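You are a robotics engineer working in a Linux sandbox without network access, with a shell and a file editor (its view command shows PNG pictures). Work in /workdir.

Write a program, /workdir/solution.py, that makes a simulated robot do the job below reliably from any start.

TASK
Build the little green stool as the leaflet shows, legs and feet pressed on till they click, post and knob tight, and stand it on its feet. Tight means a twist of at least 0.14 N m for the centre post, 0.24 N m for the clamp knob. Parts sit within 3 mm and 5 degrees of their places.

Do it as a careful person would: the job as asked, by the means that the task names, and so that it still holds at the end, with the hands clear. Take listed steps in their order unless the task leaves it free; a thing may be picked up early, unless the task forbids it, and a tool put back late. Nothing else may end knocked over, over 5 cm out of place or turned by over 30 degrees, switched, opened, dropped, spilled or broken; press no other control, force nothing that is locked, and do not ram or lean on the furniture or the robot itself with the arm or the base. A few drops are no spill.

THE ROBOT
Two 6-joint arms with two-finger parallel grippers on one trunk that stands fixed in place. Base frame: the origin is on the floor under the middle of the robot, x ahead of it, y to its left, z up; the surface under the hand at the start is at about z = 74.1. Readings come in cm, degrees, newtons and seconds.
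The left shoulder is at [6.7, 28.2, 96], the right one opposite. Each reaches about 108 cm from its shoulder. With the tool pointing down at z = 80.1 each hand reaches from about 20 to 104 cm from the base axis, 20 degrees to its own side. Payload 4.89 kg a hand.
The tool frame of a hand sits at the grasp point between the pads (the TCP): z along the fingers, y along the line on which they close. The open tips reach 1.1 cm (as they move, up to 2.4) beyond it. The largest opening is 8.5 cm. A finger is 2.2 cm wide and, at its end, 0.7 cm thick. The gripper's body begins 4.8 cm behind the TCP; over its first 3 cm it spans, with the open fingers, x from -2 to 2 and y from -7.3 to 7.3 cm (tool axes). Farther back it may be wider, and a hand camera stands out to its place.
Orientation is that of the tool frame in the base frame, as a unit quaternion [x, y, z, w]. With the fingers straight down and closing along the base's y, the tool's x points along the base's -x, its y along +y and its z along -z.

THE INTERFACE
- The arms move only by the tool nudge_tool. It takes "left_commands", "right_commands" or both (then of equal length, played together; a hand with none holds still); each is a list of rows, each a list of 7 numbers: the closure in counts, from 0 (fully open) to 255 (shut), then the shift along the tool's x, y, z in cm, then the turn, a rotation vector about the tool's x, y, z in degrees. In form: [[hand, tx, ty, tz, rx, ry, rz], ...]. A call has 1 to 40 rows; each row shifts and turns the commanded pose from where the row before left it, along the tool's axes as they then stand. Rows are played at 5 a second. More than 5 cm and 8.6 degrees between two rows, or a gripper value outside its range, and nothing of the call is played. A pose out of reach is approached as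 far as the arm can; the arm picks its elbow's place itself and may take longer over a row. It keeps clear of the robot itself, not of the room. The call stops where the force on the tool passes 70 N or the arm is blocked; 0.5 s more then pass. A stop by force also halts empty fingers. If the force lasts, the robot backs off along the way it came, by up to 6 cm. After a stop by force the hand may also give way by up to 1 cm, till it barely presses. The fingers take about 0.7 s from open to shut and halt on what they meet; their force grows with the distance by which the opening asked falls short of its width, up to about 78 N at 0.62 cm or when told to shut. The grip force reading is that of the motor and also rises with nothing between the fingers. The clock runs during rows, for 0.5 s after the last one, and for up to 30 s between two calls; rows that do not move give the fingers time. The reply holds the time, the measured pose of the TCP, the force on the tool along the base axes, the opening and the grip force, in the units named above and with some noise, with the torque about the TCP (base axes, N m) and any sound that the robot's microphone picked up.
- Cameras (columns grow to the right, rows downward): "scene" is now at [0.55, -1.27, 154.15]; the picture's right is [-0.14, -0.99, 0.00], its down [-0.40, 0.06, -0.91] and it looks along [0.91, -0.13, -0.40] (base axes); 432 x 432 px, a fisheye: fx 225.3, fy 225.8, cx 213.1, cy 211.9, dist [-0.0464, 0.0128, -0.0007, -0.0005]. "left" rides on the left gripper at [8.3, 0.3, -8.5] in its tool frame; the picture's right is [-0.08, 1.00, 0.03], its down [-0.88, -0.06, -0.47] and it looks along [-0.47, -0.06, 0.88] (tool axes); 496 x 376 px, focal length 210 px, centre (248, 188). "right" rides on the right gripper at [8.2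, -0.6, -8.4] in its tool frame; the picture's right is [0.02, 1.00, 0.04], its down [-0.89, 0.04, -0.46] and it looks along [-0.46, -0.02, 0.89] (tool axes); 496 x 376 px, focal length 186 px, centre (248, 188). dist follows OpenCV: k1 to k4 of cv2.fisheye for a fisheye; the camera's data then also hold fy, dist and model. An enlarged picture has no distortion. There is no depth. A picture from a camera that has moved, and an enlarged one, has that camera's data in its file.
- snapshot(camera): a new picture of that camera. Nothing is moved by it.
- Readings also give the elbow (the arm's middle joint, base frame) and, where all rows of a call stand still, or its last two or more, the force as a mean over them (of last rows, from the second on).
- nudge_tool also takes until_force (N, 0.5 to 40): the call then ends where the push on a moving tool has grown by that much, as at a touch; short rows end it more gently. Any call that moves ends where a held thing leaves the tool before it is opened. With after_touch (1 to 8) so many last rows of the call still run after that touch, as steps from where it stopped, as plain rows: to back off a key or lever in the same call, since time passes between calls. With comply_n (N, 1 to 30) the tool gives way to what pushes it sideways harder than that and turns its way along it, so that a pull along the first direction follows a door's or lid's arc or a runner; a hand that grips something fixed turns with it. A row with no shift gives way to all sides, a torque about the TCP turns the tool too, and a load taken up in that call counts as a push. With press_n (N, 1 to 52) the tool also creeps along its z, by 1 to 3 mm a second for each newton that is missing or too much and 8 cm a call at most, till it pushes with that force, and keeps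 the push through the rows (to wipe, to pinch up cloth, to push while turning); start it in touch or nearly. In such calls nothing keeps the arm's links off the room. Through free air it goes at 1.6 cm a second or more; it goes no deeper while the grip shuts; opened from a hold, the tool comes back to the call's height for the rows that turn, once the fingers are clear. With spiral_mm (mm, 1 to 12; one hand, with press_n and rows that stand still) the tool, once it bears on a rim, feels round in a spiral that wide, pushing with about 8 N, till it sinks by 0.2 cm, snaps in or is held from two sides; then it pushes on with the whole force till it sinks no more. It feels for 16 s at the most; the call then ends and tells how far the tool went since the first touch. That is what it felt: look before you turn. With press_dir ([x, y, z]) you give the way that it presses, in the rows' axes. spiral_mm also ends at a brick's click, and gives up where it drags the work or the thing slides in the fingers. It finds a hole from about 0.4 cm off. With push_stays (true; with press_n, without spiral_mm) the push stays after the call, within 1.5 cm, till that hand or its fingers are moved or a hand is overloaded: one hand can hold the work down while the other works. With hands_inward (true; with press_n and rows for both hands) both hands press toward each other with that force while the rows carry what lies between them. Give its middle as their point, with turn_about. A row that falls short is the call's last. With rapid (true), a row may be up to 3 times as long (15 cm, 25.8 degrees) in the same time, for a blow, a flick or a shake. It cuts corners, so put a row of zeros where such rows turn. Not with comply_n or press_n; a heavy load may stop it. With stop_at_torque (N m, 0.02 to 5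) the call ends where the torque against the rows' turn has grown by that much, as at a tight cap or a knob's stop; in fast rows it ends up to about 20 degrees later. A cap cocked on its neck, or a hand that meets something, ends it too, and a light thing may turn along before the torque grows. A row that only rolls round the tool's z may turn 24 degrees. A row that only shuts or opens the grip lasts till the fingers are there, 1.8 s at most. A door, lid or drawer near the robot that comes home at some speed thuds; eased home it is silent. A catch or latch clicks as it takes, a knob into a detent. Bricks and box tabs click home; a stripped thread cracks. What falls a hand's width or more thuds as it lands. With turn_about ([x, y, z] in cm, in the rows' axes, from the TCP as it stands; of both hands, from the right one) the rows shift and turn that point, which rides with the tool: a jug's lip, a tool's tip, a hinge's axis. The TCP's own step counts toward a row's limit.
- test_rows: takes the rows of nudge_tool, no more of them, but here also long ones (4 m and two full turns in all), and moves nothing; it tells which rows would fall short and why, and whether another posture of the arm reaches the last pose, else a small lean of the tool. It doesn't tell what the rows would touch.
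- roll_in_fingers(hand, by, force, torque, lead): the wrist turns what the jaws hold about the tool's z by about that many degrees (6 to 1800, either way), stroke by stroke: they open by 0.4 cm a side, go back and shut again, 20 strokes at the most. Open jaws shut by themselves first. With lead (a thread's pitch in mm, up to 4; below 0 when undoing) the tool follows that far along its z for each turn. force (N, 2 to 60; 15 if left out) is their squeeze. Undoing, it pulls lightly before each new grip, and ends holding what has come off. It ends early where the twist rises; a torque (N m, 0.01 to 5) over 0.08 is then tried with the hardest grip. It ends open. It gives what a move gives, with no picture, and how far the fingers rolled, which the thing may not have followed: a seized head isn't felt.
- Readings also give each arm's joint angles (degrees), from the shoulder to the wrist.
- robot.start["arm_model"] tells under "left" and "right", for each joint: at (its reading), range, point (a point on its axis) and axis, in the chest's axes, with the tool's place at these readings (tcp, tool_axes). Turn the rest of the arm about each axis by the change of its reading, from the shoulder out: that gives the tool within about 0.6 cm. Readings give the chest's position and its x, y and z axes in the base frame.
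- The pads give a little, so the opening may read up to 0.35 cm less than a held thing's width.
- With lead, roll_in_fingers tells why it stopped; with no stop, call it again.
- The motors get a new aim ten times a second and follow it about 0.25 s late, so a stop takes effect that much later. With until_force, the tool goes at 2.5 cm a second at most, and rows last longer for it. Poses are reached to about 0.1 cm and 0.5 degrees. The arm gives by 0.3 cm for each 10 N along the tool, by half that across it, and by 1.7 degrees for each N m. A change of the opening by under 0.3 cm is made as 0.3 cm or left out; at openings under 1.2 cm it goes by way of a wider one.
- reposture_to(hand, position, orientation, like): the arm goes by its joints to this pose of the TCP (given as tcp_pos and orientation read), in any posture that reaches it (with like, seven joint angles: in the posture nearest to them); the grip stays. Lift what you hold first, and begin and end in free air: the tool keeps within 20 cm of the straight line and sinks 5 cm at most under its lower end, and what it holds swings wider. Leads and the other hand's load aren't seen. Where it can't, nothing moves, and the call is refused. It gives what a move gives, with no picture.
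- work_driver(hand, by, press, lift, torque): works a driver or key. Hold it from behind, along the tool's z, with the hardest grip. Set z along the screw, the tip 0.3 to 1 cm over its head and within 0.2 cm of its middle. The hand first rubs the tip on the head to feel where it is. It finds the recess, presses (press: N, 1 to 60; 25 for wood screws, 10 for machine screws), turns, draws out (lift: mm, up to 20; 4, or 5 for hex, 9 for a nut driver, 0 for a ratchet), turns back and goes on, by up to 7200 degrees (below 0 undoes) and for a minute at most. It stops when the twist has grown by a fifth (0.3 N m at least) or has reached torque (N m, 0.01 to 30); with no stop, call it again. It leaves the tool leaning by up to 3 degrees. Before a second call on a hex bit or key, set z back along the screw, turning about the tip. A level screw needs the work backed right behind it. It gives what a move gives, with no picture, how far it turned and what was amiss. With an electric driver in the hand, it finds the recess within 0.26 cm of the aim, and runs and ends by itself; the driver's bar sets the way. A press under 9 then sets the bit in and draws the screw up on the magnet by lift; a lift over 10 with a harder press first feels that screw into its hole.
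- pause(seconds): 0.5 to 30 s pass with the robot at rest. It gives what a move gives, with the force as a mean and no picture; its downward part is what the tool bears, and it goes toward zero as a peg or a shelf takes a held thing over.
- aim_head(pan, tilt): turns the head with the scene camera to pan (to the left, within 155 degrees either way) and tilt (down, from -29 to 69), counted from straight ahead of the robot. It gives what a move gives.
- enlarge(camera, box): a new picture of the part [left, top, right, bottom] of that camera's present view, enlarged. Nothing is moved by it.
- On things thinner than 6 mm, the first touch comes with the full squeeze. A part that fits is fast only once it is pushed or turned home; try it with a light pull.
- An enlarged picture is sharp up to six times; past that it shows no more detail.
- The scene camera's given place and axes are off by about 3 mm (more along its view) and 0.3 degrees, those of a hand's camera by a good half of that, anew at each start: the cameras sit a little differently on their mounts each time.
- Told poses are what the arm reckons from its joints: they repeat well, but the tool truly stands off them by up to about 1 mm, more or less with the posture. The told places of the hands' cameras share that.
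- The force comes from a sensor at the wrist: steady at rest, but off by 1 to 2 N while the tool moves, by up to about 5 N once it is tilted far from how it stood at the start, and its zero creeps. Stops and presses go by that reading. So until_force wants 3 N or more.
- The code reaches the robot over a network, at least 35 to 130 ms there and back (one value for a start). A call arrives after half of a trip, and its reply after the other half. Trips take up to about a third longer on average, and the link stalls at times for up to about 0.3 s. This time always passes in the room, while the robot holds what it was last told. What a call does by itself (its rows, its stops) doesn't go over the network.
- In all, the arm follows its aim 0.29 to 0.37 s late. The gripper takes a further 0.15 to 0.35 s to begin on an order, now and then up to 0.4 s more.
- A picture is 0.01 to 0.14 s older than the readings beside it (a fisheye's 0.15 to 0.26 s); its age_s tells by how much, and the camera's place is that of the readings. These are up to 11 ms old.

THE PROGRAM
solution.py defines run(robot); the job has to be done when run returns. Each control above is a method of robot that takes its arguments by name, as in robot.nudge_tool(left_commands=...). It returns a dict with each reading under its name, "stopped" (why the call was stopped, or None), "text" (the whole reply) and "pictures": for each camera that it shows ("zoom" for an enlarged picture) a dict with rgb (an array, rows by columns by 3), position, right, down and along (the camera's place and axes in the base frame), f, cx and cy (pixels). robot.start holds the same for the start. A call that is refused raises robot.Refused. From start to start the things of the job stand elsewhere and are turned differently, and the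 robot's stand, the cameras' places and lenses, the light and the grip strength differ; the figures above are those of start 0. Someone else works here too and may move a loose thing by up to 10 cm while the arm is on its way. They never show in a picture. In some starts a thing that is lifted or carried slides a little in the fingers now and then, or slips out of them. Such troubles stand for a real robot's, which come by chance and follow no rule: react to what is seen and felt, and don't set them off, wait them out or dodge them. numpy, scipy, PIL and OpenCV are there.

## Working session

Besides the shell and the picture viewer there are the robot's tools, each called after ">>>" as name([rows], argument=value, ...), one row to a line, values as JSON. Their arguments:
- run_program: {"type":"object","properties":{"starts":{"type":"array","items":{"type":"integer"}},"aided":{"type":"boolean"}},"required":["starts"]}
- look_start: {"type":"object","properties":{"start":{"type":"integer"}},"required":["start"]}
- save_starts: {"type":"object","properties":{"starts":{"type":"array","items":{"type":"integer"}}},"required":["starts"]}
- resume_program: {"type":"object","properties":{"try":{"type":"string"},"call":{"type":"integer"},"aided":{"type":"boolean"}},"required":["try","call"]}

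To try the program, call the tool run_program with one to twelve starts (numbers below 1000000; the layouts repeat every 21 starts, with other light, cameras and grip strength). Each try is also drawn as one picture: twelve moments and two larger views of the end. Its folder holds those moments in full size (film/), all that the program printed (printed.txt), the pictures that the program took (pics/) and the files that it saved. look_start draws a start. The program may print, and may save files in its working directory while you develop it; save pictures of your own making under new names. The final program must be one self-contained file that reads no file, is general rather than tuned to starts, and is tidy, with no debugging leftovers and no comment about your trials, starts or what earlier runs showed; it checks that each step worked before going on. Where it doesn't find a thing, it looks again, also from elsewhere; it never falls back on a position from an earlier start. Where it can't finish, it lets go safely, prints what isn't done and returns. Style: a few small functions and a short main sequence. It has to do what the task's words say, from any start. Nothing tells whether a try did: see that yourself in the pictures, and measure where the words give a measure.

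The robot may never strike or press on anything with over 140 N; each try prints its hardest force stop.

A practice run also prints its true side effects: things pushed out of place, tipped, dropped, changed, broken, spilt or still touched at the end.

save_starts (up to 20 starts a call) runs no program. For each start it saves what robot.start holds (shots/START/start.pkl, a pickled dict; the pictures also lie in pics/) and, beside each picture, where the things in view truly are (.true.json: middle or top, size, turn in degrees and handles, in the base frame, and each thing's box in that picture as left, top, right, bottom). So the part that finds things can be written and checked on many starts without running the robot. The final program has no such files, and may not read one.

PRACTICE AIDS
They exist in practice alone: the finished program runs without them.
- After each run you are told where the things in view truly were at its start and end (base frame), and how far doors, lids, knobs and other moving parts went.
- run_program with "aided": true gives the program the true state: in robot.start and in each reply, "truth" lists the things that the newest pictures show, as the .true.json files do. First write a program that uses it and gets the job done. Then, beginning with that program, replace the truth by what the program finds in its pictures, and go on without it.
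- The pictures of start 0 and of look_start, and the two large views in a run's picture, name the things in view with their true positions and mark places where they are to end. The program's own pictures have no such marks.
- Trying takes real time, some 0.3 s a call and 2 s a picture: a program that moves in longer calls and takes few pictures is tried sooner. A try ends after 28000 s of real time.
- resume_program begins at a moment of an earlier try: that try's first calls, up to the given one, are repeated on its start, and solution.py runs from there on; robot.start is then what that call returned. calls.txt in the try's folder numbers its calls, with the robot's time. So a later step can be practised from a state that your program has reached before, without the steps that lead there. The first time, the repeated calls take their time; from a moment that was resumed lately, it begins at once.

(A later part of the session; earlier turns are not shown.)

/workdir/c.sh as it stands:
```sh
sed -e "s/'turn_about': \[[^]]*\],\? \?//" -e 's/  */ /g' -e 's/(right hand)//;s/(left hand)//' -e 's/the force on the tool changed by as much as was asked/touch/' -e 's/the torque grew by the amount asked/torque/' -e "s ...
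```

>>> run_program(starts=[5,14,27,28,39,40,45,30], aided=true)

```text
start 5: the program ran to its end; ended at 1091 s after 591 calls; force stops 0; side effects: none; picture: runs/020_start5/film.png
truly, at the start (base frame, cm): stool seat middle [83.2, 1.4, 75.5], turned 103.0 degrees; cross brace middle [85.8, -33.6, 75.6], turned 112.0 degrees; centre post middle [72.8, 31.9, 75.8], turned 16.0 degrees; stool leg middle [67.9, 27.2, 76.0], turned 96.0 degrees; stool leg middle [76.7, 51.9, 75.3], turned 95.0 degrees; stool leg middle [102.7, 32.9, 75.3], turned 24.0 degrees; stool leg middle [93.6, 44.6, 75.3], turned -134.0 degrees; clamp knob middle [71.0, -28.0, 75.5], turned -139.0 degrees; rubber foot middle [70.0, -20.6, 75.6], turned -100.0 degrees; rubber foot middle [71.5, -40.4, 75.6], turned 17.0 degrees; rubber foot middle [73.0, 17.9, 75.6], turned -169.0 degrees; rubber foot middle [73.1, -33.4, 75.6], turned 121.0 degrees; stool leg insert middle [78.9, 28.0, 75.3], turned -78.0 degrees; stool brace insert middle [80.2, -30.1, 74.5], turned -78.0 degrees
truly, at the end (base frame, cm): stool seat middle [79.9, -0.2, 87.2], turned -169.0 degrees; cross brace middle [79.9, -0.1, 80.0], turned 11.0 degrees; stool leg middle [86.9, 7.2, 81.5], turned -175.0 degrees; stool leg middle [70.7, 3.9, 81.5], turned 27.0 degrees; stool leg middle [72.9, -7.5, 81.5], turned -60.0 degrees; rubber foot middle [70.7, 3.9, 74.8], turned -113.0 degrees; rubber foot middle [72.9, -7.5, 74.8], turned 31.0 degrees; rubber foot middle [86.9, 7.2, 74.8], turned -120.0 degrees
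Mishap: the fingers met something beside the post.
Mishap: the foot slipped out of the right hand.
The stool is built and stands on its feet.

start 14: the program ran to its end; ended at 591 s after 319 calls; force stops 0; side effects: none; picture: runs/020_start14/film.png
truly, at the start (base frame, cm): stool seat middle [87.5, 9.3, 76.2], turned -126.0 degrees; cross brace middle [86.7, -23.4, 76.2], turned 94.0 degrees; centre post middle [64.1, 44.4, 76.4], turned 180.0 degrees; stool leg middle [75.0, 28.1, 76.2], turned -144.0 degrees; stool leg middle [83.0, 51.4, 82.1], turned -48.0 degrees; stool leg middle [97.9, 42.0, 75.9], turned -43.0 degrees; stool leg middle [91.7, 54.2, 75.9], turned 117.0 degrees; clamp knob middle [74.5, -8.7, 76.1], turned 56.0 degrees; rubber foot middle [74.3, -28.5, 76.3], turned 5.0 degrees; rubber foot middle [73.8, -20.7, 76.3], turned -113.0 degrees; rubber foot middle [72.9, -14.4, 76.3], turned -162.0 degrees; rubber foot middle [67.3, 30.3, 76.2], turned 93.0 degrees; stool leg insert middle [77.7, 40.5, 75.9], turned -81.0 degrees; stool brace insert middle [83.4, -19.1, 75.1], turned -94.0 degrees
truly, at the end (base frame, cm): stool seat middle [71.8, 8.4, 76.2], turned -95.0 degrees; cross brace middle [86.7, -23.4, 76.2], turned 94.0 degrees; centre post middle [71.8, 8.4, 80.6], turned 82.0 degrees; stool leg middle [76.9, -0.2, 81.9], turned 13.0 degrees; stool leg middle [81.7, 40.9, 84.4], turned -27.0 degrees; stool leg middle [66.7, 17.1, 81.9], turned 116.0 degrees; stool leg middle [65.4, 0.8, 81.9], turned -46.0 degrees; clamp knob middle [74.5, -8.7, 76.1], turned 56.0 degrees; rubber foot middle [74.3, -28.5, 76.3], turned 5.0 degrees; rubber foot middle [73.8, -20.7, 76.3], turned -113.0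 degrees; rubber foot middle [72.9, -14.4, 76.3], turned -162.0 degrees; rubber foot middle [67.3, 30.3, 76.2], turned 93.0 degrees; desk fan vanes middle [45.3, -75.3, 121.9], turned to 0.0 degrees (shut 0.0, open 180.0); desk fan speed dial middle [45.0, -72.5, 100.1], turned to 0.0 degrees (shut 0.0, open 120.0)
truly, parts that move: desk fan vanes turns from 0 (shut) to 180 (open) degrees: 0 at the start, 0 to 0 on the way, 0 at the end; desk fan speed dial turns from 0 (shut) to 120 (open) degrees: 0 at the start, 0 to 0 on the way, 0 at the end
Mishap: the leg slipped out of the left hand.
Mishap: there is no way to take a leg.
Mishap: there is no way to take a leg.
Mishap: there is no way to take a leg.
Mishap: there is no way to take a leg.
Mishap: the leg is no longer where it was seen.
Mishap: there is no way to take a leg.
Mishap: the leg is no longer where it was seen.
Not done: fit a leg, fit a brace, fit a knob, tighten the knob, fit a foot, fit a foot, fit a foot, fit a foot, stand the stool on its feet.

start 27: the program ran to its end; ended at 1029 s after 578 calls; force stops 0; side effects: none; picture: runs/020_start27/film.png
truly, at the start (base frame, cm): stool seat middle [83.6, -10.6, 76.5], turned -177.0 degrees; cross brace middle [94.7, -35.3, 76.6], turned -141.0 degrees; centre post middle [76.4, 21.9, 76.7], turned -128.0 degrees; stool leg middle [73.4, 30.0, 76.9], turned -85.0 degrees; stool leg middle [78.3, 7.7, 76.2], turned -94.0 degrees; stool leg middle [106.1, 15.8, 76.2], turned 124.0 degrees; stool leg middle [104.9, 10.9, 76.2], turned -47.0 degrees; clamp knob middle [75.4, -46.7, 76.4], turned 3.0 degrees; rubber foot middle [74.8, -31.1, 76.6], turned 132.0 degrees; rubber foot middle [71.5, 15.3, 76.5],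 turned 128.0 degrees; rubber foot middle [67.8, -29.2, 75.7], turned 73.0 degrees; rubber foot middle [70.7, -38.4, 76.2], turned 4.0 degrees; stool leg insert middle [84.7, 20.3, 76.2], turned -96.0 degrees; stool brace insert middle [85.5, -38.3, 75.4], turned -91.0 degrees
truly, at the end (base frame, cm): stool seat middle [83.0, -8.0, 88.5], turned 3.0 degrees; cross brace middle [83.0, -8.1, 81.0], turned 2.0 degrees; stool leg middle [91.8, -13.6, 82.6], turned -106.0 degrees; stool leg middle [91.2, -1.7, 82.6], turned -16.0 degrees; stool leg middle [74.8, -14.4, 82.6], turned -23.0 degrees; stool leg middle [74.3, -2.5, 82.6], turned -103.0 degrees; rubber foot middle [74.3, -2.5, 75.7], turned 21.0 degrees; rubber foot middle [74.8, -14.4, 75.7], turned 85.0 degrees; rubber foot middle [91.7, -13.6, 75.7], turned -121.0 degrees; rubber foot middle [91.2, -1.7, 75.7], turned -33.0 degrees
Mishap: there is no way to take a leg.
Mishap: the left hand missed the leg.
Mishap: the left hand missed the leg.
The stool is built and stands on its feet.

start 28: the program ran to its end; ended at 1152 s after 635 calls; force stops 0; side effects: none; picture: runs/020_start28/film.png
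truly, at the start (base frame, cm): stool seat middle [89.9, -11.7, 75.8], turned -147.0 degrees; cross brace middle [99.4, -50.8, 75.7], turned -118.0 degrees; centre post middle [64.3, 18.7, 76.0], turned 22.0 degrees; stool leg middle [65.6, 10.1, 75.9], turned -97.0 degrees; stool leg middle [92.4, 4.0, 75.5], turned 101.0 degrees; stool leg middle [93.5, 29.9, 75.5], turned -88.0 degrees; stool leg middle [87.3, 17.2, 81.7], turned 8.0 degrees; clamp knob middle [74.6, -52.7, 75.7], turned -67.0 degrees; rubber foot middle [79.7, -33.2, 75.9], turned 169.0 degrees; rubber foot middle [69.1, 7.3, 75.8], turned -18.0 degrees; rubber foot middle [78.0, -40.8, 75.9], turned -70.0 degrees; rubber foot middle [74.7, -46.5, 75.9], turned 102.0 degrees; stool leg insert middle [77.8, 18.4, 75.5], turned -69.0 degrees
truly, at the end (base frame, cm): stool seat middle [86.0, -13.1, 87.3], turned 30.0 degrees; cross brace middle [86.0, -13.1, 80.1], turned 30.0 degrees; stool leg middle [81.7, -22.1, 81.6], turned 1.0 degrees; stool leg middle [90.2, -4.1, 81.6], turned 58.0 degrees; stool leg middle [76.0, -12.1, 81.6], turned 171.0 degrees; rubber foot middle [81.7, -22.1, 75.1], turned 72.0 degrees; rubber foot middle [76.0, -12.1, 75.1], turned -158.0 degrees; rubber foot middle [90.2, -4.1, 75.1], turned 70.0 degrees
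Mishap: the leg slipped out of the right hand.
Mishap: the hands did not meet as planned.
Mishap: the hands did not meet as planned.
Mishap: the hands did not meet as planned.
Mishap: the left hand did not get to its place.
The stool is built and stands on its feet.

start 39: the program ran to its end; ended at 1087 s after 569 calls; force stops 0; side effects: none; picture: runs/020_start39/film.png
truly, at the start (base frame, cm): stool seat middle [88.4, -10.0, 76.6], turned -180.0 degrees; cross brace middle [88.2, -39.7, 76.3], turned -166.0 degrees; centre post middle [79.7, 33.6, 76.0], turned 156.0 degrees; stool leg middle [93.2, 37.2, 76.3], turned -96.0 degrees; stool leg middle [74.0, 23.9, 77.1], turned 150.0 degrees; stool leg middle [102.6, 30.9, 76.3], turned -100.0 degrees; stool leg middle [105.4, 16.7, 76.3], turned 55.0 degrees; clamp knob middle [73.0, 14.3, 76.4], turned -94.0 degrees; rubber foot middle [68.0, -26.8, 76.6], turned -160.0 degrees; rubber foot middle [66.7, -47.8, 76.6], turned 147.0 degrees; rubber foot middle [70.6, -33.9, 76.6], turned 94.0 degrees; rubber foot middle [65.5, -38.9, 76.6], turned 149.0 degrees; stool leg insert middle [85.9, 19.8, 76.3], turned -91.0 degrees
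truly, at the end (base frame, cm): stool seat middle [83.6, -9.1, 88.8], turned 4.0 degrees; cross brace middle [83.6, -9.0, 81.2], turned 4.0 degrees; stool leg middle [91.8, -2.4, 82.8], turned 90.0 degrees; stool leg middle [92.6, -14.6, 82.8], turned -104.0 degrees; stool leg middle [74.6, -3.6, 82.8], turned 80.0 degrees; stool leg middle [75.4, -15.8, 82.8], turned 119.0 degrees; rubber foot middle [75.4, -15.8, 75.8], turned -61.0 degrees; rubber foot middle [91.8, -2.4, 75.8], turned -168.0 degrees; rubber foot middle [74.6, -3.6, 75.8], turned 60.0 degrees; rubber foot middle [92.6, -14.6, 75.8], turned -178.0 degrees
truly, parts that move: desk fan speed dial turns from 0 (shut) to 120 (open) degrees: 0 at the start, 0 to 0 on the way, 0 at the end
Mishap: the right hand missed the foot.
The stool is built and stands on its feet.

start 40: the program ran to its end; ended at 1923 s after 1187 calls; force stops 0; side effects: none; picture: runs/020_start40/film.png
truly, at the start (base frame, cm): stool seat middle [87.8, -5.3, 75.9], turned -109.0 degrees; cross brace middle [87.0, -34.5, 75.8], turned -20.0 degrees; centre post middle [75.4, 22.9, 76.1], turned -52.0 degrees; stool leg middle [85.9, 30.2, 82.2], turned 153.0 degrees; stool leg middle [84.0, 35.8, 76.4], turned -177.0 degrees; stool leg middle [105.8, 25.2, 75.6], turned -106.0 degrees; stool leg middle [102.7, 32.6, 81.4], turned -146.0 degrees; clamp knob middle [89.1, 14.6, 75.7], turned 178.0 degrees; rubber foot middle [73.3, -24.9, 75.9], turned 84.0 degrees; rubber foot middle [67.1, -41.1, 75.9], turned 74.0 degrees; rubber foot middle [72.0, -30.1, 75.9], turned 117.0 degrees; rubber foot middle [70.2, -34.9, 75.9], turned 66.0 degrees; stool brace insert middle [80.5, -36.2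, 74.7], turned -104.0 degrees; stool leg insert middle [85.5, 25.3, 75.6], turned -89.0 degrees
truly, at the end (base frame, cm): stool seat middle [78.9, -7.2, 75.9], turned -109.0 degrees; cross brace middle [78.8, -7.2, 83.5], turned 71.0 degrees; stool leg middle [75.9, 3.0, 81.9], turned -112.0 degrees; stool leg middle [81.8, -17.4, 81.9], turned 0.0 degrees; stool leg middle [70.3, -13.4, 81.9], turned -69.0 degrees; stool leg middle [87.5, -1.0, 81.9], turned -119.0 degrees; clamp knob middle [78.9, -7.2, 85.0], turned -121.0 degrees; rubber foot middle [70.1, 9.0, 75.1], turned -1.0 degrees; rubber foot middle [81.8, -17.4, 88.9], turned -45.0 degrees; rubber foot middle [75.9, 3.0, 88.9], turned 180.0 degrees; rubber foot middle [70.3, -13.4, 88.9], turned 12.0 degrees
Mishap: the fingers met something beside the post.
Mishap: the post slipped out of the right hand.
Mishap: there is no way to fit the leg.
Mishap: there is no way to hand the leg over.
Mishap: no good hold on the foot was found.
Mishap: no good hold on the foot was found.
Mishap: no good hold on the foot was found.
Mishap: no good hold on the foot was found.
Mishap: no good hold on the foot was found.
Mishap: no good hold on the foot was found.
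Mishap: no good hold on the foot was found.
Not done: fit a foot, stand the stool on its feet.

start 45: the program ran to its end; ended at 675 s after 376 calls; force stops 0; side effects: ks leg0 on the floor; ks leg2 on the floor; ks insert l was pushed out of place; picture: runs/020_start45/film.png
truly, at the start (base frame, cm): stool seat middle [87.1, -12.3, 75.5], turned -43.0 degrees; cross brace middle [90.3, -47.7, 75.7], turned 38.0 degrees; centre post middle [77.9, -2.7, 75.0], turned -43.0 degrees; stool leg middle [84.7, 32.2, 75.2], turned 94.0 degrees; stool leg middle [77.4, 18.1, 76.0], turned -3.0 degrees; stool leg middle [106.2, 12.5, 75.2], turned -154.0 degrees; stool leg middle [91.8, 13.0, 81.6], turned 3.0 degrees; clamp knob middle [70.6, 21.6, 75.4], turned -114.0 degrees; rubber foot middle [75.0, -31.8, 75.6], turned 76.0 degrees; rubber foot middle [67.4, -46.1, 75.6], turned 119.0 degrees; rubber foot middle [75.8, -39.1, 75.6], turned -105.0 degrees; rubber foot middle [69.0, -35.4, 75.6], turned -78.0 degrees; stool brace insert middle [81.7, -39.8, 74.4], turned -107.0 degrees; stool leg insert middle [82.8, 17.1, 75.2], turned -85.0 degrees
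truly, at the end (base frame, cm): stool seat middle [75.8, -10.5, 75.5], turned 77.0 degrees; cross brace middle [90.3, -47.7, 75.7], turned 38.0 degrees; centre post middle [75.8, -10.5, 80.1], turned 38.0 degrees; stool leg middle [69.5, 74.3, 1.2], turned -159.0 degrees; stool leg middle [67.9, 34.4, 76.0], turned 39.0 degrees; stool leg middle [96.1, 84.3, 1.2], turned -122.0 degrees; stool leg middle [71.9, -1.0, 81.4], turned 148.0 degrees; clamp knob middle [60.0, 32.1, 75.4], turned -72.0 degrees; rubber foot middle [75.0, -31.8, 75.6], turned 76.0 degrees; rubber foot middle [67.5, -46.1, 75.6], turned 119.0 degrees; rubber foot middle [75.8, -39.1, 75.6], turned -106.0 degrees; rubber foot middle [69.0, -35.4, 75.6], turned -78.0 degrees
Mishap: the fingers met something beside the post.
Mishap: the hands did not meet as planned.
Mishap: the hands did not meet as planned.
Mishap: the seat is not to be seen.
Mishap: the post is no longer where it was seen.
Mishap: there is no way to fit the leg.
Mishap: the fingers met something beside the leg.
Mishap: the fingers met something beside the leg.
Mishap: the fingers met something beside the leg.
Mishap: the fingers met something beside the leg.
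Mishap: the fingers met something beside the leg.
Mishap: the fingers met something beside the leg.
Mishap: the fingers met something beside the leg.
Not done: fit a leg, fit a leg, fit a leg, fit a brace, fit a knob, tighten the knob, fit a foot, fit a foot, fit a foot, fit a foot, stand the stool on its feet.

start 30: the program ran to its end; ended at 960 s after 525 calls; force stops 0; side effects: none; picture: runs/020_start30/film.png
truly, at the start (base frame, cm): stool seat middle [81.9, -23.1, 76.2], turned -168.0 degrees; cross brace middle [83.4, -60.8, 76.3], turned -93.0 degrees; centre post middle [66.3, 17.1, 76.5], turned 40.0 degrees; stool leg middle [69.5, -3.3, 76.7], turned 167.0 degrees; stool leg middle [90.9, 0.0, 76.7], turned 130.0 degrees; stool leg middle [93.5, 10.2, 81.6], turned -3.0 degrees; stool leg middle [93.6, 17.6, 76.0], turned -57.0 degrees; clamp knob middle [65.1, -45.0, 76.1], turned -144.0 degrees; rubber foot middle [71.4, -39.1, 76.3], turned 93.0 degrees; rubber foot middle [60.1, -57.9, 76.3], turned -43.0 degrees; rubber foot middle [70.0, 7.3, 76.3], turned -24.0 degrees; rubber foot middle [57.8, -52.7, 76.0], turned 41.0 degrees; stool brace insert middle [74.7, -51.8, 75.1], turned -109.0 degrees; stool leg insert middle [76.9, 8.1, 76.0], turned -88.0 degrees
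truly, at the end (base frame, cm): stool seat middle [78.9, -20.2, 88.2], turned -160.0 degrees; cross brace middle [78.9, -20.2, 80.8], turned 19.0 degrees; stool leg middle [84.9, -11.8, 82.3], turned -52.0 degrees; stool leg middle [72.9, -28.6, 82.3], turned -139.0 degrees; stool leg middle [69.0, -17.4, 82.3], turned 78.0 degrees; rubber foot middle [84.9, -11.8, 75.5], turned -7.0 degrees; rubber foot middle [72.9, -28.6, 75.5], turned -109.0 degrees; rubber foot middle [69.0, -17.4, 75.5], turned 108.0 degrees
The stool is built and stands on its feet.
```

```bash
cd /workdir; for s in 5 14 27 28 39 40 45 30; do echo -n "$s: "; grep '^==' runs/020_start$s/log.txt | tail -1; done; awk '/== pick post/,0' runs/020_start45/log.txt | grep -v '^     ' | sh c.sh 150 | grep -v 'press_n' | awk '/== tighten/{s=1} /== mount leg/{s=0} !s' | head -120
```

```text
5: == free_hands real 1733
14: == free_hands real 763
27: == free_hands real 1552
28: == free_hands real 1764
39: == free_hands real 1702
40: == set_down real 2822
45: == free_hands real 949
30: == free_hands real 1531
== pick post real 82
GRASP left post [79.15 -2.4 76.16] [ 0. 0. -1.] w4.3 held [3.49 0. 1.23]
 #39 t76 R14 [48.06, -32.97, 120.06] F[-0.3, 0.1, 0.2] Mz-0.01 op8.51/0 q7=-6
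 #40 t79 L8 [74.72, 1.73, 92.9] F[0.7, 0.2, 0.6] Mz0.01 op6.51/0 q7=-113
 #42 t81 L8 [79.14, -2.47, 83.67] F[0.1, 0.5, 0.2] Mz0.02 op6.51/0 q7=-111
SEEN post [78.62 -1.89 75.03] ax[-0.68 -0.73 -0.03] q0.79 ERR[0.08 0.12 0. ] tilt91/90 q2 0.81
GRASP left post [79.48 -1.77 76.28] [ 0.02 0.02 -1. ] w4.3 held [ 2.8 -0. 1.23]
 #44 t87 L2 [79.39, -1.94, 83.79] F[-0.3, 0.2, -0.2] Mz-0.01 op4.32/0 q7=-111
 #45 t88 L3 [79.42, -1.83, 79.94] F[0.2, -0.4, 0.1] Mz0.01 op4.32/0 q7=-111
 #46 t91 {until_force: 5} L10 [79.51, -1.82, 77.38] F[-0.3, 1.1, 2.3] Mz-0.01 op4.32/0 q7=-111 stopped in row 10 : touch
 #47 t92 {until_force: 12} L4 [79.58, -1.87, 77.33] F[-0.5, 1.2, 3.1] Mz0.0 op4.37/0 q7=-111 stopped in row 4 : touch
PRINT Mishap: the fingers met something beside the post.
== free_hands real 118
 #48 t94 L1 [79.43, -1.75, 77.19] F[0.7, 0.2, -0.2] Mz0.01 op6.23/0 q7=-111
 #49 t95 L4 [79.33, -1.85, 83.23] F[0.5, 0.2, -0.5] Mz-0.01 op6.23/0 q7=-111
 #50 t100 L22 [48.0, 33.11, 119.76] F[0.0, 0.0, -0.2] Mz0.01 op6.23/0 q7=-6
 #53 t103 L12 [69.99, 21.67, 112.0] F[0.2, -0.9, 0.5] Mz-0.01 op8.51/0 q7=-75 R12 [69.97, -46.31, 112.0] F[0.3, -0.6, -0.7] Mz0.01 op8.51/0 q7=-98
SURVEY table 73.79 scale 0.998 
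== mount post real 133
GRASP right seat [ 76.88 -11.06 78.49] [ 0. 0. -1.] w5.8 held [-10.39 0. 4.71]
== pick post real 133
GRASP left post [78.18 -3.41 76.29] [-0.01 -0.01 -1. ] w4.3 held [ 4.89 -0. 1.23]
 #56 t115 R12 [48.02, -33.01, 119.94] F[0.2, -0.2, -0.3] Mz0.01 op8.51/0 q7=-6
 #57 t118 L10 [74.01, 1.01, 92.67] F[0.4, 0.3, 0.4] Mz0.0 op6.51/0 q7=-112
 #59 t120 L8 [78.33, -3.36, 83.75] F[0.3, 0.3, 1.1] Mz0.02 op6.51/0 q7=-110
SEEN post [78.62 -1.88 75.08] ax[-0.68 -0.73 -0.03] q0.81 ERR[0.07 0.12 0.06] tilt91/90 q2 0.83
GRASP left post [78.05 -3.3 76.28] [ 0.02 0.02 -1. ] w4.3 held [4.89 0. 1.23]
 #61 t127 L2 [77.88, -3.44, 83.82] F[0.2, 0.2, 0.2] Mz0.0 op4.32/0 q7=-110
 #62 t128 L3 [78.03, -3.31, 79.99] F[-0.3, 0.3, 0.5] Mz0.0 op4.32/0 q7=-110
 #63 t131 {until_force: 5} L10 [78.0, -3.36, 76.37] F[-0.4, 0.6, 2.9] Mz0.01 op4.32/0 q7=-109
 #64 t137 L1 [78.05, -3.38, 76.52] F[-1.3, 0.2, 4.7] Mz0.1 op2.92/30 q7=-109
 #65 t138 L5 [77.94, -3.32, 80.15] F[0.5, -0.1, -2.6] Mz-0.02 op2.97/30 q7=-109
LOAD post [79.13 -1.95 79.67] ax[-0.67 -0.7 -0.24] q0.65 ERR[0.5 0.28 0.74] tilt104/90 held [ 5.21 -0.03 -0.22] [-0.98 -0.01 0.22]
== hand_over real 179
 #68 t142 L16 [83.92, 11.87, 95.86] F[2.2, -1.9, 5.7] Mz-0.57 op2.97/30 q7=-93
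 #69 t146 R15 [83.52, 3.23, 101.91] F[-0.3, 1.1, 1.8] Mz-0.09 op4.32/0 q7=16
LOAD post [83.84 11.87 93.81] ax[-0.03 -0.7 0.71] q0.57 ERR[ 0.12 0.41 -0.11] tilt45/40 held [ 5.04 -0.12 0.78] [-0.99 -0.01 0.11]
 #73 t147 R3 [83.59, 5.79, 100.02] F[-0.2, 1.5, 1.5] Mz-0.07 op4.32/0 q7=19
 #74 t150 {until_force: 8} R12 [83.76, 7.82, 97.91] F[-0.8, 1.1, 1.6] Mz-0.15 op4.32/0 q7=21 stopped in row 9 : touch
PRINT Mishap: the hands did not meet as planned.
== free_hands real 202
 #75 t151 R1 [83.71, 7.84, 97.93] F[-0.7, 1.2, 1.2] Mz-0.12 op6.12/0 q7=20
 #76 t152 R4 [83.53, 3.62, 102.17] F[-0.6, 1.0, 1.3] Mz-0.1 op6.12/0 q7=16
 #77 t156 L16 [47.95, 32.99, 119.86] F[0.8, 0.3, -3.1] Mz-0.01 op2.97/30 q7=-6 R16 [48.1, -33.1, 120.07] F[0.1, -0.1, -0.2] Mz0.0 op6.12/0 q7=-6 heard
 #80 t160 L14 [74.88, 9.91, 111.72] F[0.8, -1.3, -2.3] Mz0.04 op2.97/30 q7=-66 R14 [84.52, -29.67, 111.94] F[0.6, -1.2, -1.2] Mz-0.01 op8.51/0 q7=-83
SURVEY table 73.79 scale 0.998 
== mount post real 230
LOAD post [ 74.81 11.86 110.75] ax[-0.01 -0.91 -0.42] q0.56 ERR[ 0.19 0.2 -0.25] tilt115/117 held [ 4.9 -0.07 1.42] [-1. -0.01 0.04]
== hand_over real 236
 #85 t167 R14 [48.0, -32.97, 119.82] F[0.0, -0.1, 0.0] Mz0.0 op8.51/0 q7=-6
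 #86 t171 L15 [84.24, 0.39, 85.2] F[1.0, 2.2, -2.3] Mz-0.09 op2.97/30 q7=-79
 #87 t174 R14 [84.04, -8.9, 91.75] F[0.1, 0.7, 1.4] Mz-0.04 op4.32/0 q7=2
LOAD post [84.09 -0.26 83.92] ax[ 0. -0.74 0.67] q0.49 ERR[ 0.1 -0.47 0.56] tilt48/47 held [ 4.96 -0.1 1.03] [-1. -0.01 0.07]
 #91 t176 R4 [84.17, -5.98, 89.03] F[-0.5, 0.5, 1.2] Mz-0.1 op4.32/0 q7=5
 #92 t179 {until_force: 8} R12 [84.26, -3.3, 86.42] F[0.8, -0.1, 0.5] Mz-0.15 op4.39/2 q7=8 stopped in row 11 : touch
PRINT Mishap: the hands did not meet as planned.
== free_hands real 261
 #93 t180 R1 [84.18, -3.29, 86.49] F[-0.6, 1.1, 1.3] Mz-0.1 op6.21/0 q7=8
 #94 t182 R5 [84.16, -7.78, 90.49] F[-0.5, 1.5, 1.2] Mz-0.12 op6.21/0 q7=3
 #95 t186 L17 [47.61, 33.22, 119.5] F[-0.2, 0.0, -2.0] Mz0.01 op2.97/30 q7=-7 R17 [47.87, -32.88, 119.84] F[-0.4, -0.5, -0.4] Mz-0.01 op6.21/0 q7=-6 h
 #98 t190 L14 [79.1, 12.82, 107.71] F[-0.1, -1.5, -1.8] Mz-0.02 op2.97/30 q7=-69 R14 [82.0, -36.35, 108.07] F[0.6, -1.1, -0.4] Mz0.02 op8.49/0 q7=-88
PRINT Mishap: the seat is not to be seen.
== free_hands real 282
== set_down real 282
 #101 t194 R14 [47.98, -33.2, 120.06] F[0.0, 0.0, 0.3] Mz0.0 op8.49/0 q7=-7
 #102 t196 L11 [77.68, -4.29, 78.76] F[-0.2, 0.7, -2.9] Mz-0.01 op2.97/29 q7=-57
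 #103 t200 {until_force: 4} L16 [77.5, -4.35, 76.85] F[-0.1, 0.3, 0.2] Mz0.02 op2.88/30 q7=-57 stopped in row 13 : touch
 #104 t201 L1 [77.5, -4.35, 76.85] F[0.2, 0.0, 0.5] Mz0.02 op4.71/0 q7=-57
 #105 t202 L4 [77.42, -3.95, 81.83] F[0.0, 0.6, 0.4] Mz0.0 op4.71/0 q7=-58
 #106 t206 L18 [47.97, 32.94, 120.14] F[0.2, 0.1, 0.3] Mz-0.01 op4.76/0 q7=-6
 #109 t210 L12 [70.04, 21.67, 111.91] F[0.3, -1.4, 0.3] Mz0.0 op8.51/0 q7=-74 R12 [69.97, -46.3, 111.96] F[0.5, -1.2, -1.0] Mz0.0 op8.49/0 q7=-98
SURVEY table 73.79 scale 0.998 
== mount post real 309
GRASP right seat [ 82.63 -10.28 78.51] [ 0. 0. -1.] w5.8 held [-7.35 7.35 4.71]
== pick seat real 309
GRASP right seat [ 82.63 -10.28 78.51] [ 0. 0. -1.] w5.8 held [-7.35 7.35 4.71]
 #112 t216 L11 [47.99, 32.93, 120.08] F[-0.1, 0.2, 0.3] Mz-0.01 op8.51/0 q7=-6
 #113 t219 R14 [82.67, -16.26, 92.43] F[0.4, -0.6, -0.3] Mz0.01 op6.49/0 q7=9
 #115 t221 R4 [82.61, -10.36, 86.03] F[0.0, -0.3, 0.1] Mz0.0 op6.49/0 q7=13
SEEN seat [90.15 -2.95 75.58] ax[0. 0. 1.] q0.80 ERR[ 0.15 -0.05 0.08] tilt0/0 yaw-0.3 q2 0.81
GRASP right seat [ 82.8 -10.29 78.46] [ 0. 0. -1.] w5.8 held [-7.35 7.35 4.71]
 #117 t222 R2 [82.82, -10.27, 85.91] F[-0.2, -0.1, 0.1] Mz0.01 op5.89/0 q7=13
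 #118 t223 R3 [82.73, -10.28, 82.23] F[-0.1, 0.0, -0.1] Mz0.02 op5.89/0 q7=13
 #119 t226 {until_force: 5} R10 [82.84, -10.28, 78.46] F[0.2, -0.6, 0.1] Mz0.03 op5.89/0 q7=13
 #120 t228 R1 [82.84, -10.27, 78.49] F[-0.2, -0.7, 1.1] Mz-0.04 op4.05/30 q7=13
 #121 t229 R5 [82.89, -10.37, 82.4] F[-0.1, -0.4, -2.2] Mz0.01 op4.05/30 q7=13
== set_down real 332
 #122 t232 R10 [89.64, -24.0, 80.9] F[-0.4, -0.1, -0.7] Mz0.04 op3.8/30 q7=-57
 #123 t235 {until_force: 7} R17 [89.64, -23.96, 79.06] F[-0.5, -0.7, -1.4] Mz0.01 op3.8/30 q7=-57 stopped in row 13 : touch
 #124 t236 R1 [89.64, -23.98, 79.16] F[-0.3, -0.3, -0.1] Mz-0.01 op5.57/0 q7=-57
 #125 t238 R4 [89.61, -23.97, 84.16] F[0.0, -0.3, -0.6] Mz-0.01 op5.57/0 q7=-57
== pick post real 347
GRASP left post [76.77 -0.73 76.11] [ 0.01 -0.06 -1. ] w4.3 held [1.19 0. 1.23]
 #126 t242 R15 [48.14, -33.04, 120.06] F[0.3, -0.1, 0.0] Mz0.02 op5.57/0 q7=-6
 #127 t246 L15 [70.69, -0.98, 90.06] F[0.6, -0.3, 0.0] Mz0.0 op6.51/0 q7=-57
 #129 t248 L5 [76.77, -0.3, 83.56] F[0.2, 0.4, 0.2] Mz0.0 op6.51/0 q7=-59
PRINT Mishap: the post is no longer where it was seen.
== free_hands real 357
 #131 t249 L1 [76.76, -0.3, 83.57] F[0.1, 0.3, 0.1] Mz0.0 op8.33/0 q7=-59
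 #132 t250 L4 [76.65, -0.01, 89.62] F[0.3, -0.4, -0.3] Mz0.0 op8.33/0 q7=-59
 #133 t254 L16 [47.89, 32.95, 120.03] F[0.5, -0.3, 0.4] Mz0.0 op8.33/0 q7=-6
 #136 t258 L14 [75.07, 9.88, 111.99] F[0.3, -0.6, 0.1] Mz-0.01 op8.33/0 q7=-66 R14 [84.49, -29.73, 112.08] F[0.3, -0.7, -1.1] Mz0.03 op8.51/0 q7=-83
SURVEY table 73.79 scale 0.998 
== mount post real 371
GRASP right seat [ 77.72 -22.45 78.5 ] [ 0. 0. -1.] w5.8 held [-7.35 7.35 4.71]
== pick post real 371
GRASP left post [68.15 -5.85 76.2 ] [ 0. -0.01 -1. ] w4.3 held [2.1 0. 1.23]
 #139 t265 R14 [48.02, -32.82, 120.05] F[-0.1, -0.4, -0.6] Mz0.01 op8.51/0 q7=-5
 #140 t267 L9 [62.48, -7.62, 90.2] F[0.7, 0.5, 0.7] Mz0.0 op6.51/0 q7=-39
 #142 t269 L5 [68.14, -5.72, 83.69] F[0.2, 0.0, 0.2] Mz-0.02 op6.51/0 q7=-43
SEEN post [68.53 -7.28 74.99] ax[ 0.34 -0.94 -0.02] q0.74 ERR[-0.15 0.13 -0.02] tilt91/90 q2 0.76
GRASP left post [68.07 -5.99 76.25] [-0.01 0.02 -1. ] w4.3 held [2.1 0. 1.23]
 #144 t271 L2 [68.04, -6.09, 83.69] F[0.1, 0.3, 0.4] Mz-0.01 op4.32/0 q7=-42
 #145 t272 L3 [68.06, -6.08, 79.96] F[0.1, 0.0, -0.1] Mz0.01 op4.32/0 q7=-42
 #146 t275 {until_force: 5} L10 [68.07, -6.02, 76.27] F[0.3, 0.3, 0.7] Mz0.02 op4.32/0 q7=-42
 #147 t276 L1 [68.07, -6.02, 76.29] F[0.3, -0.1, 0.3] Mz0.01 op2.55/29 q7=-42
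 #148 t278 L5 [68.12, -6.0, 80.26] F[0.8, 0.1, -0.2] Mz-0.01 op2.55/30 q7=-42
LOAD post [68.46 -7.03 79.3 ] ax[ 0.34 -0.94 -0.08] q0.82 ERR[-0.12 0.38 0.22] tilt95/90 held [ 2.23 -0.02 1.13] [-1. 0. 0.02]
== hand_over real 393
 #151 t282 L12 [84.01, 10.94, 83.01] F[1.1, 2.9, -0.1] Mz-0.09 op2.55/30 q7=-89
```

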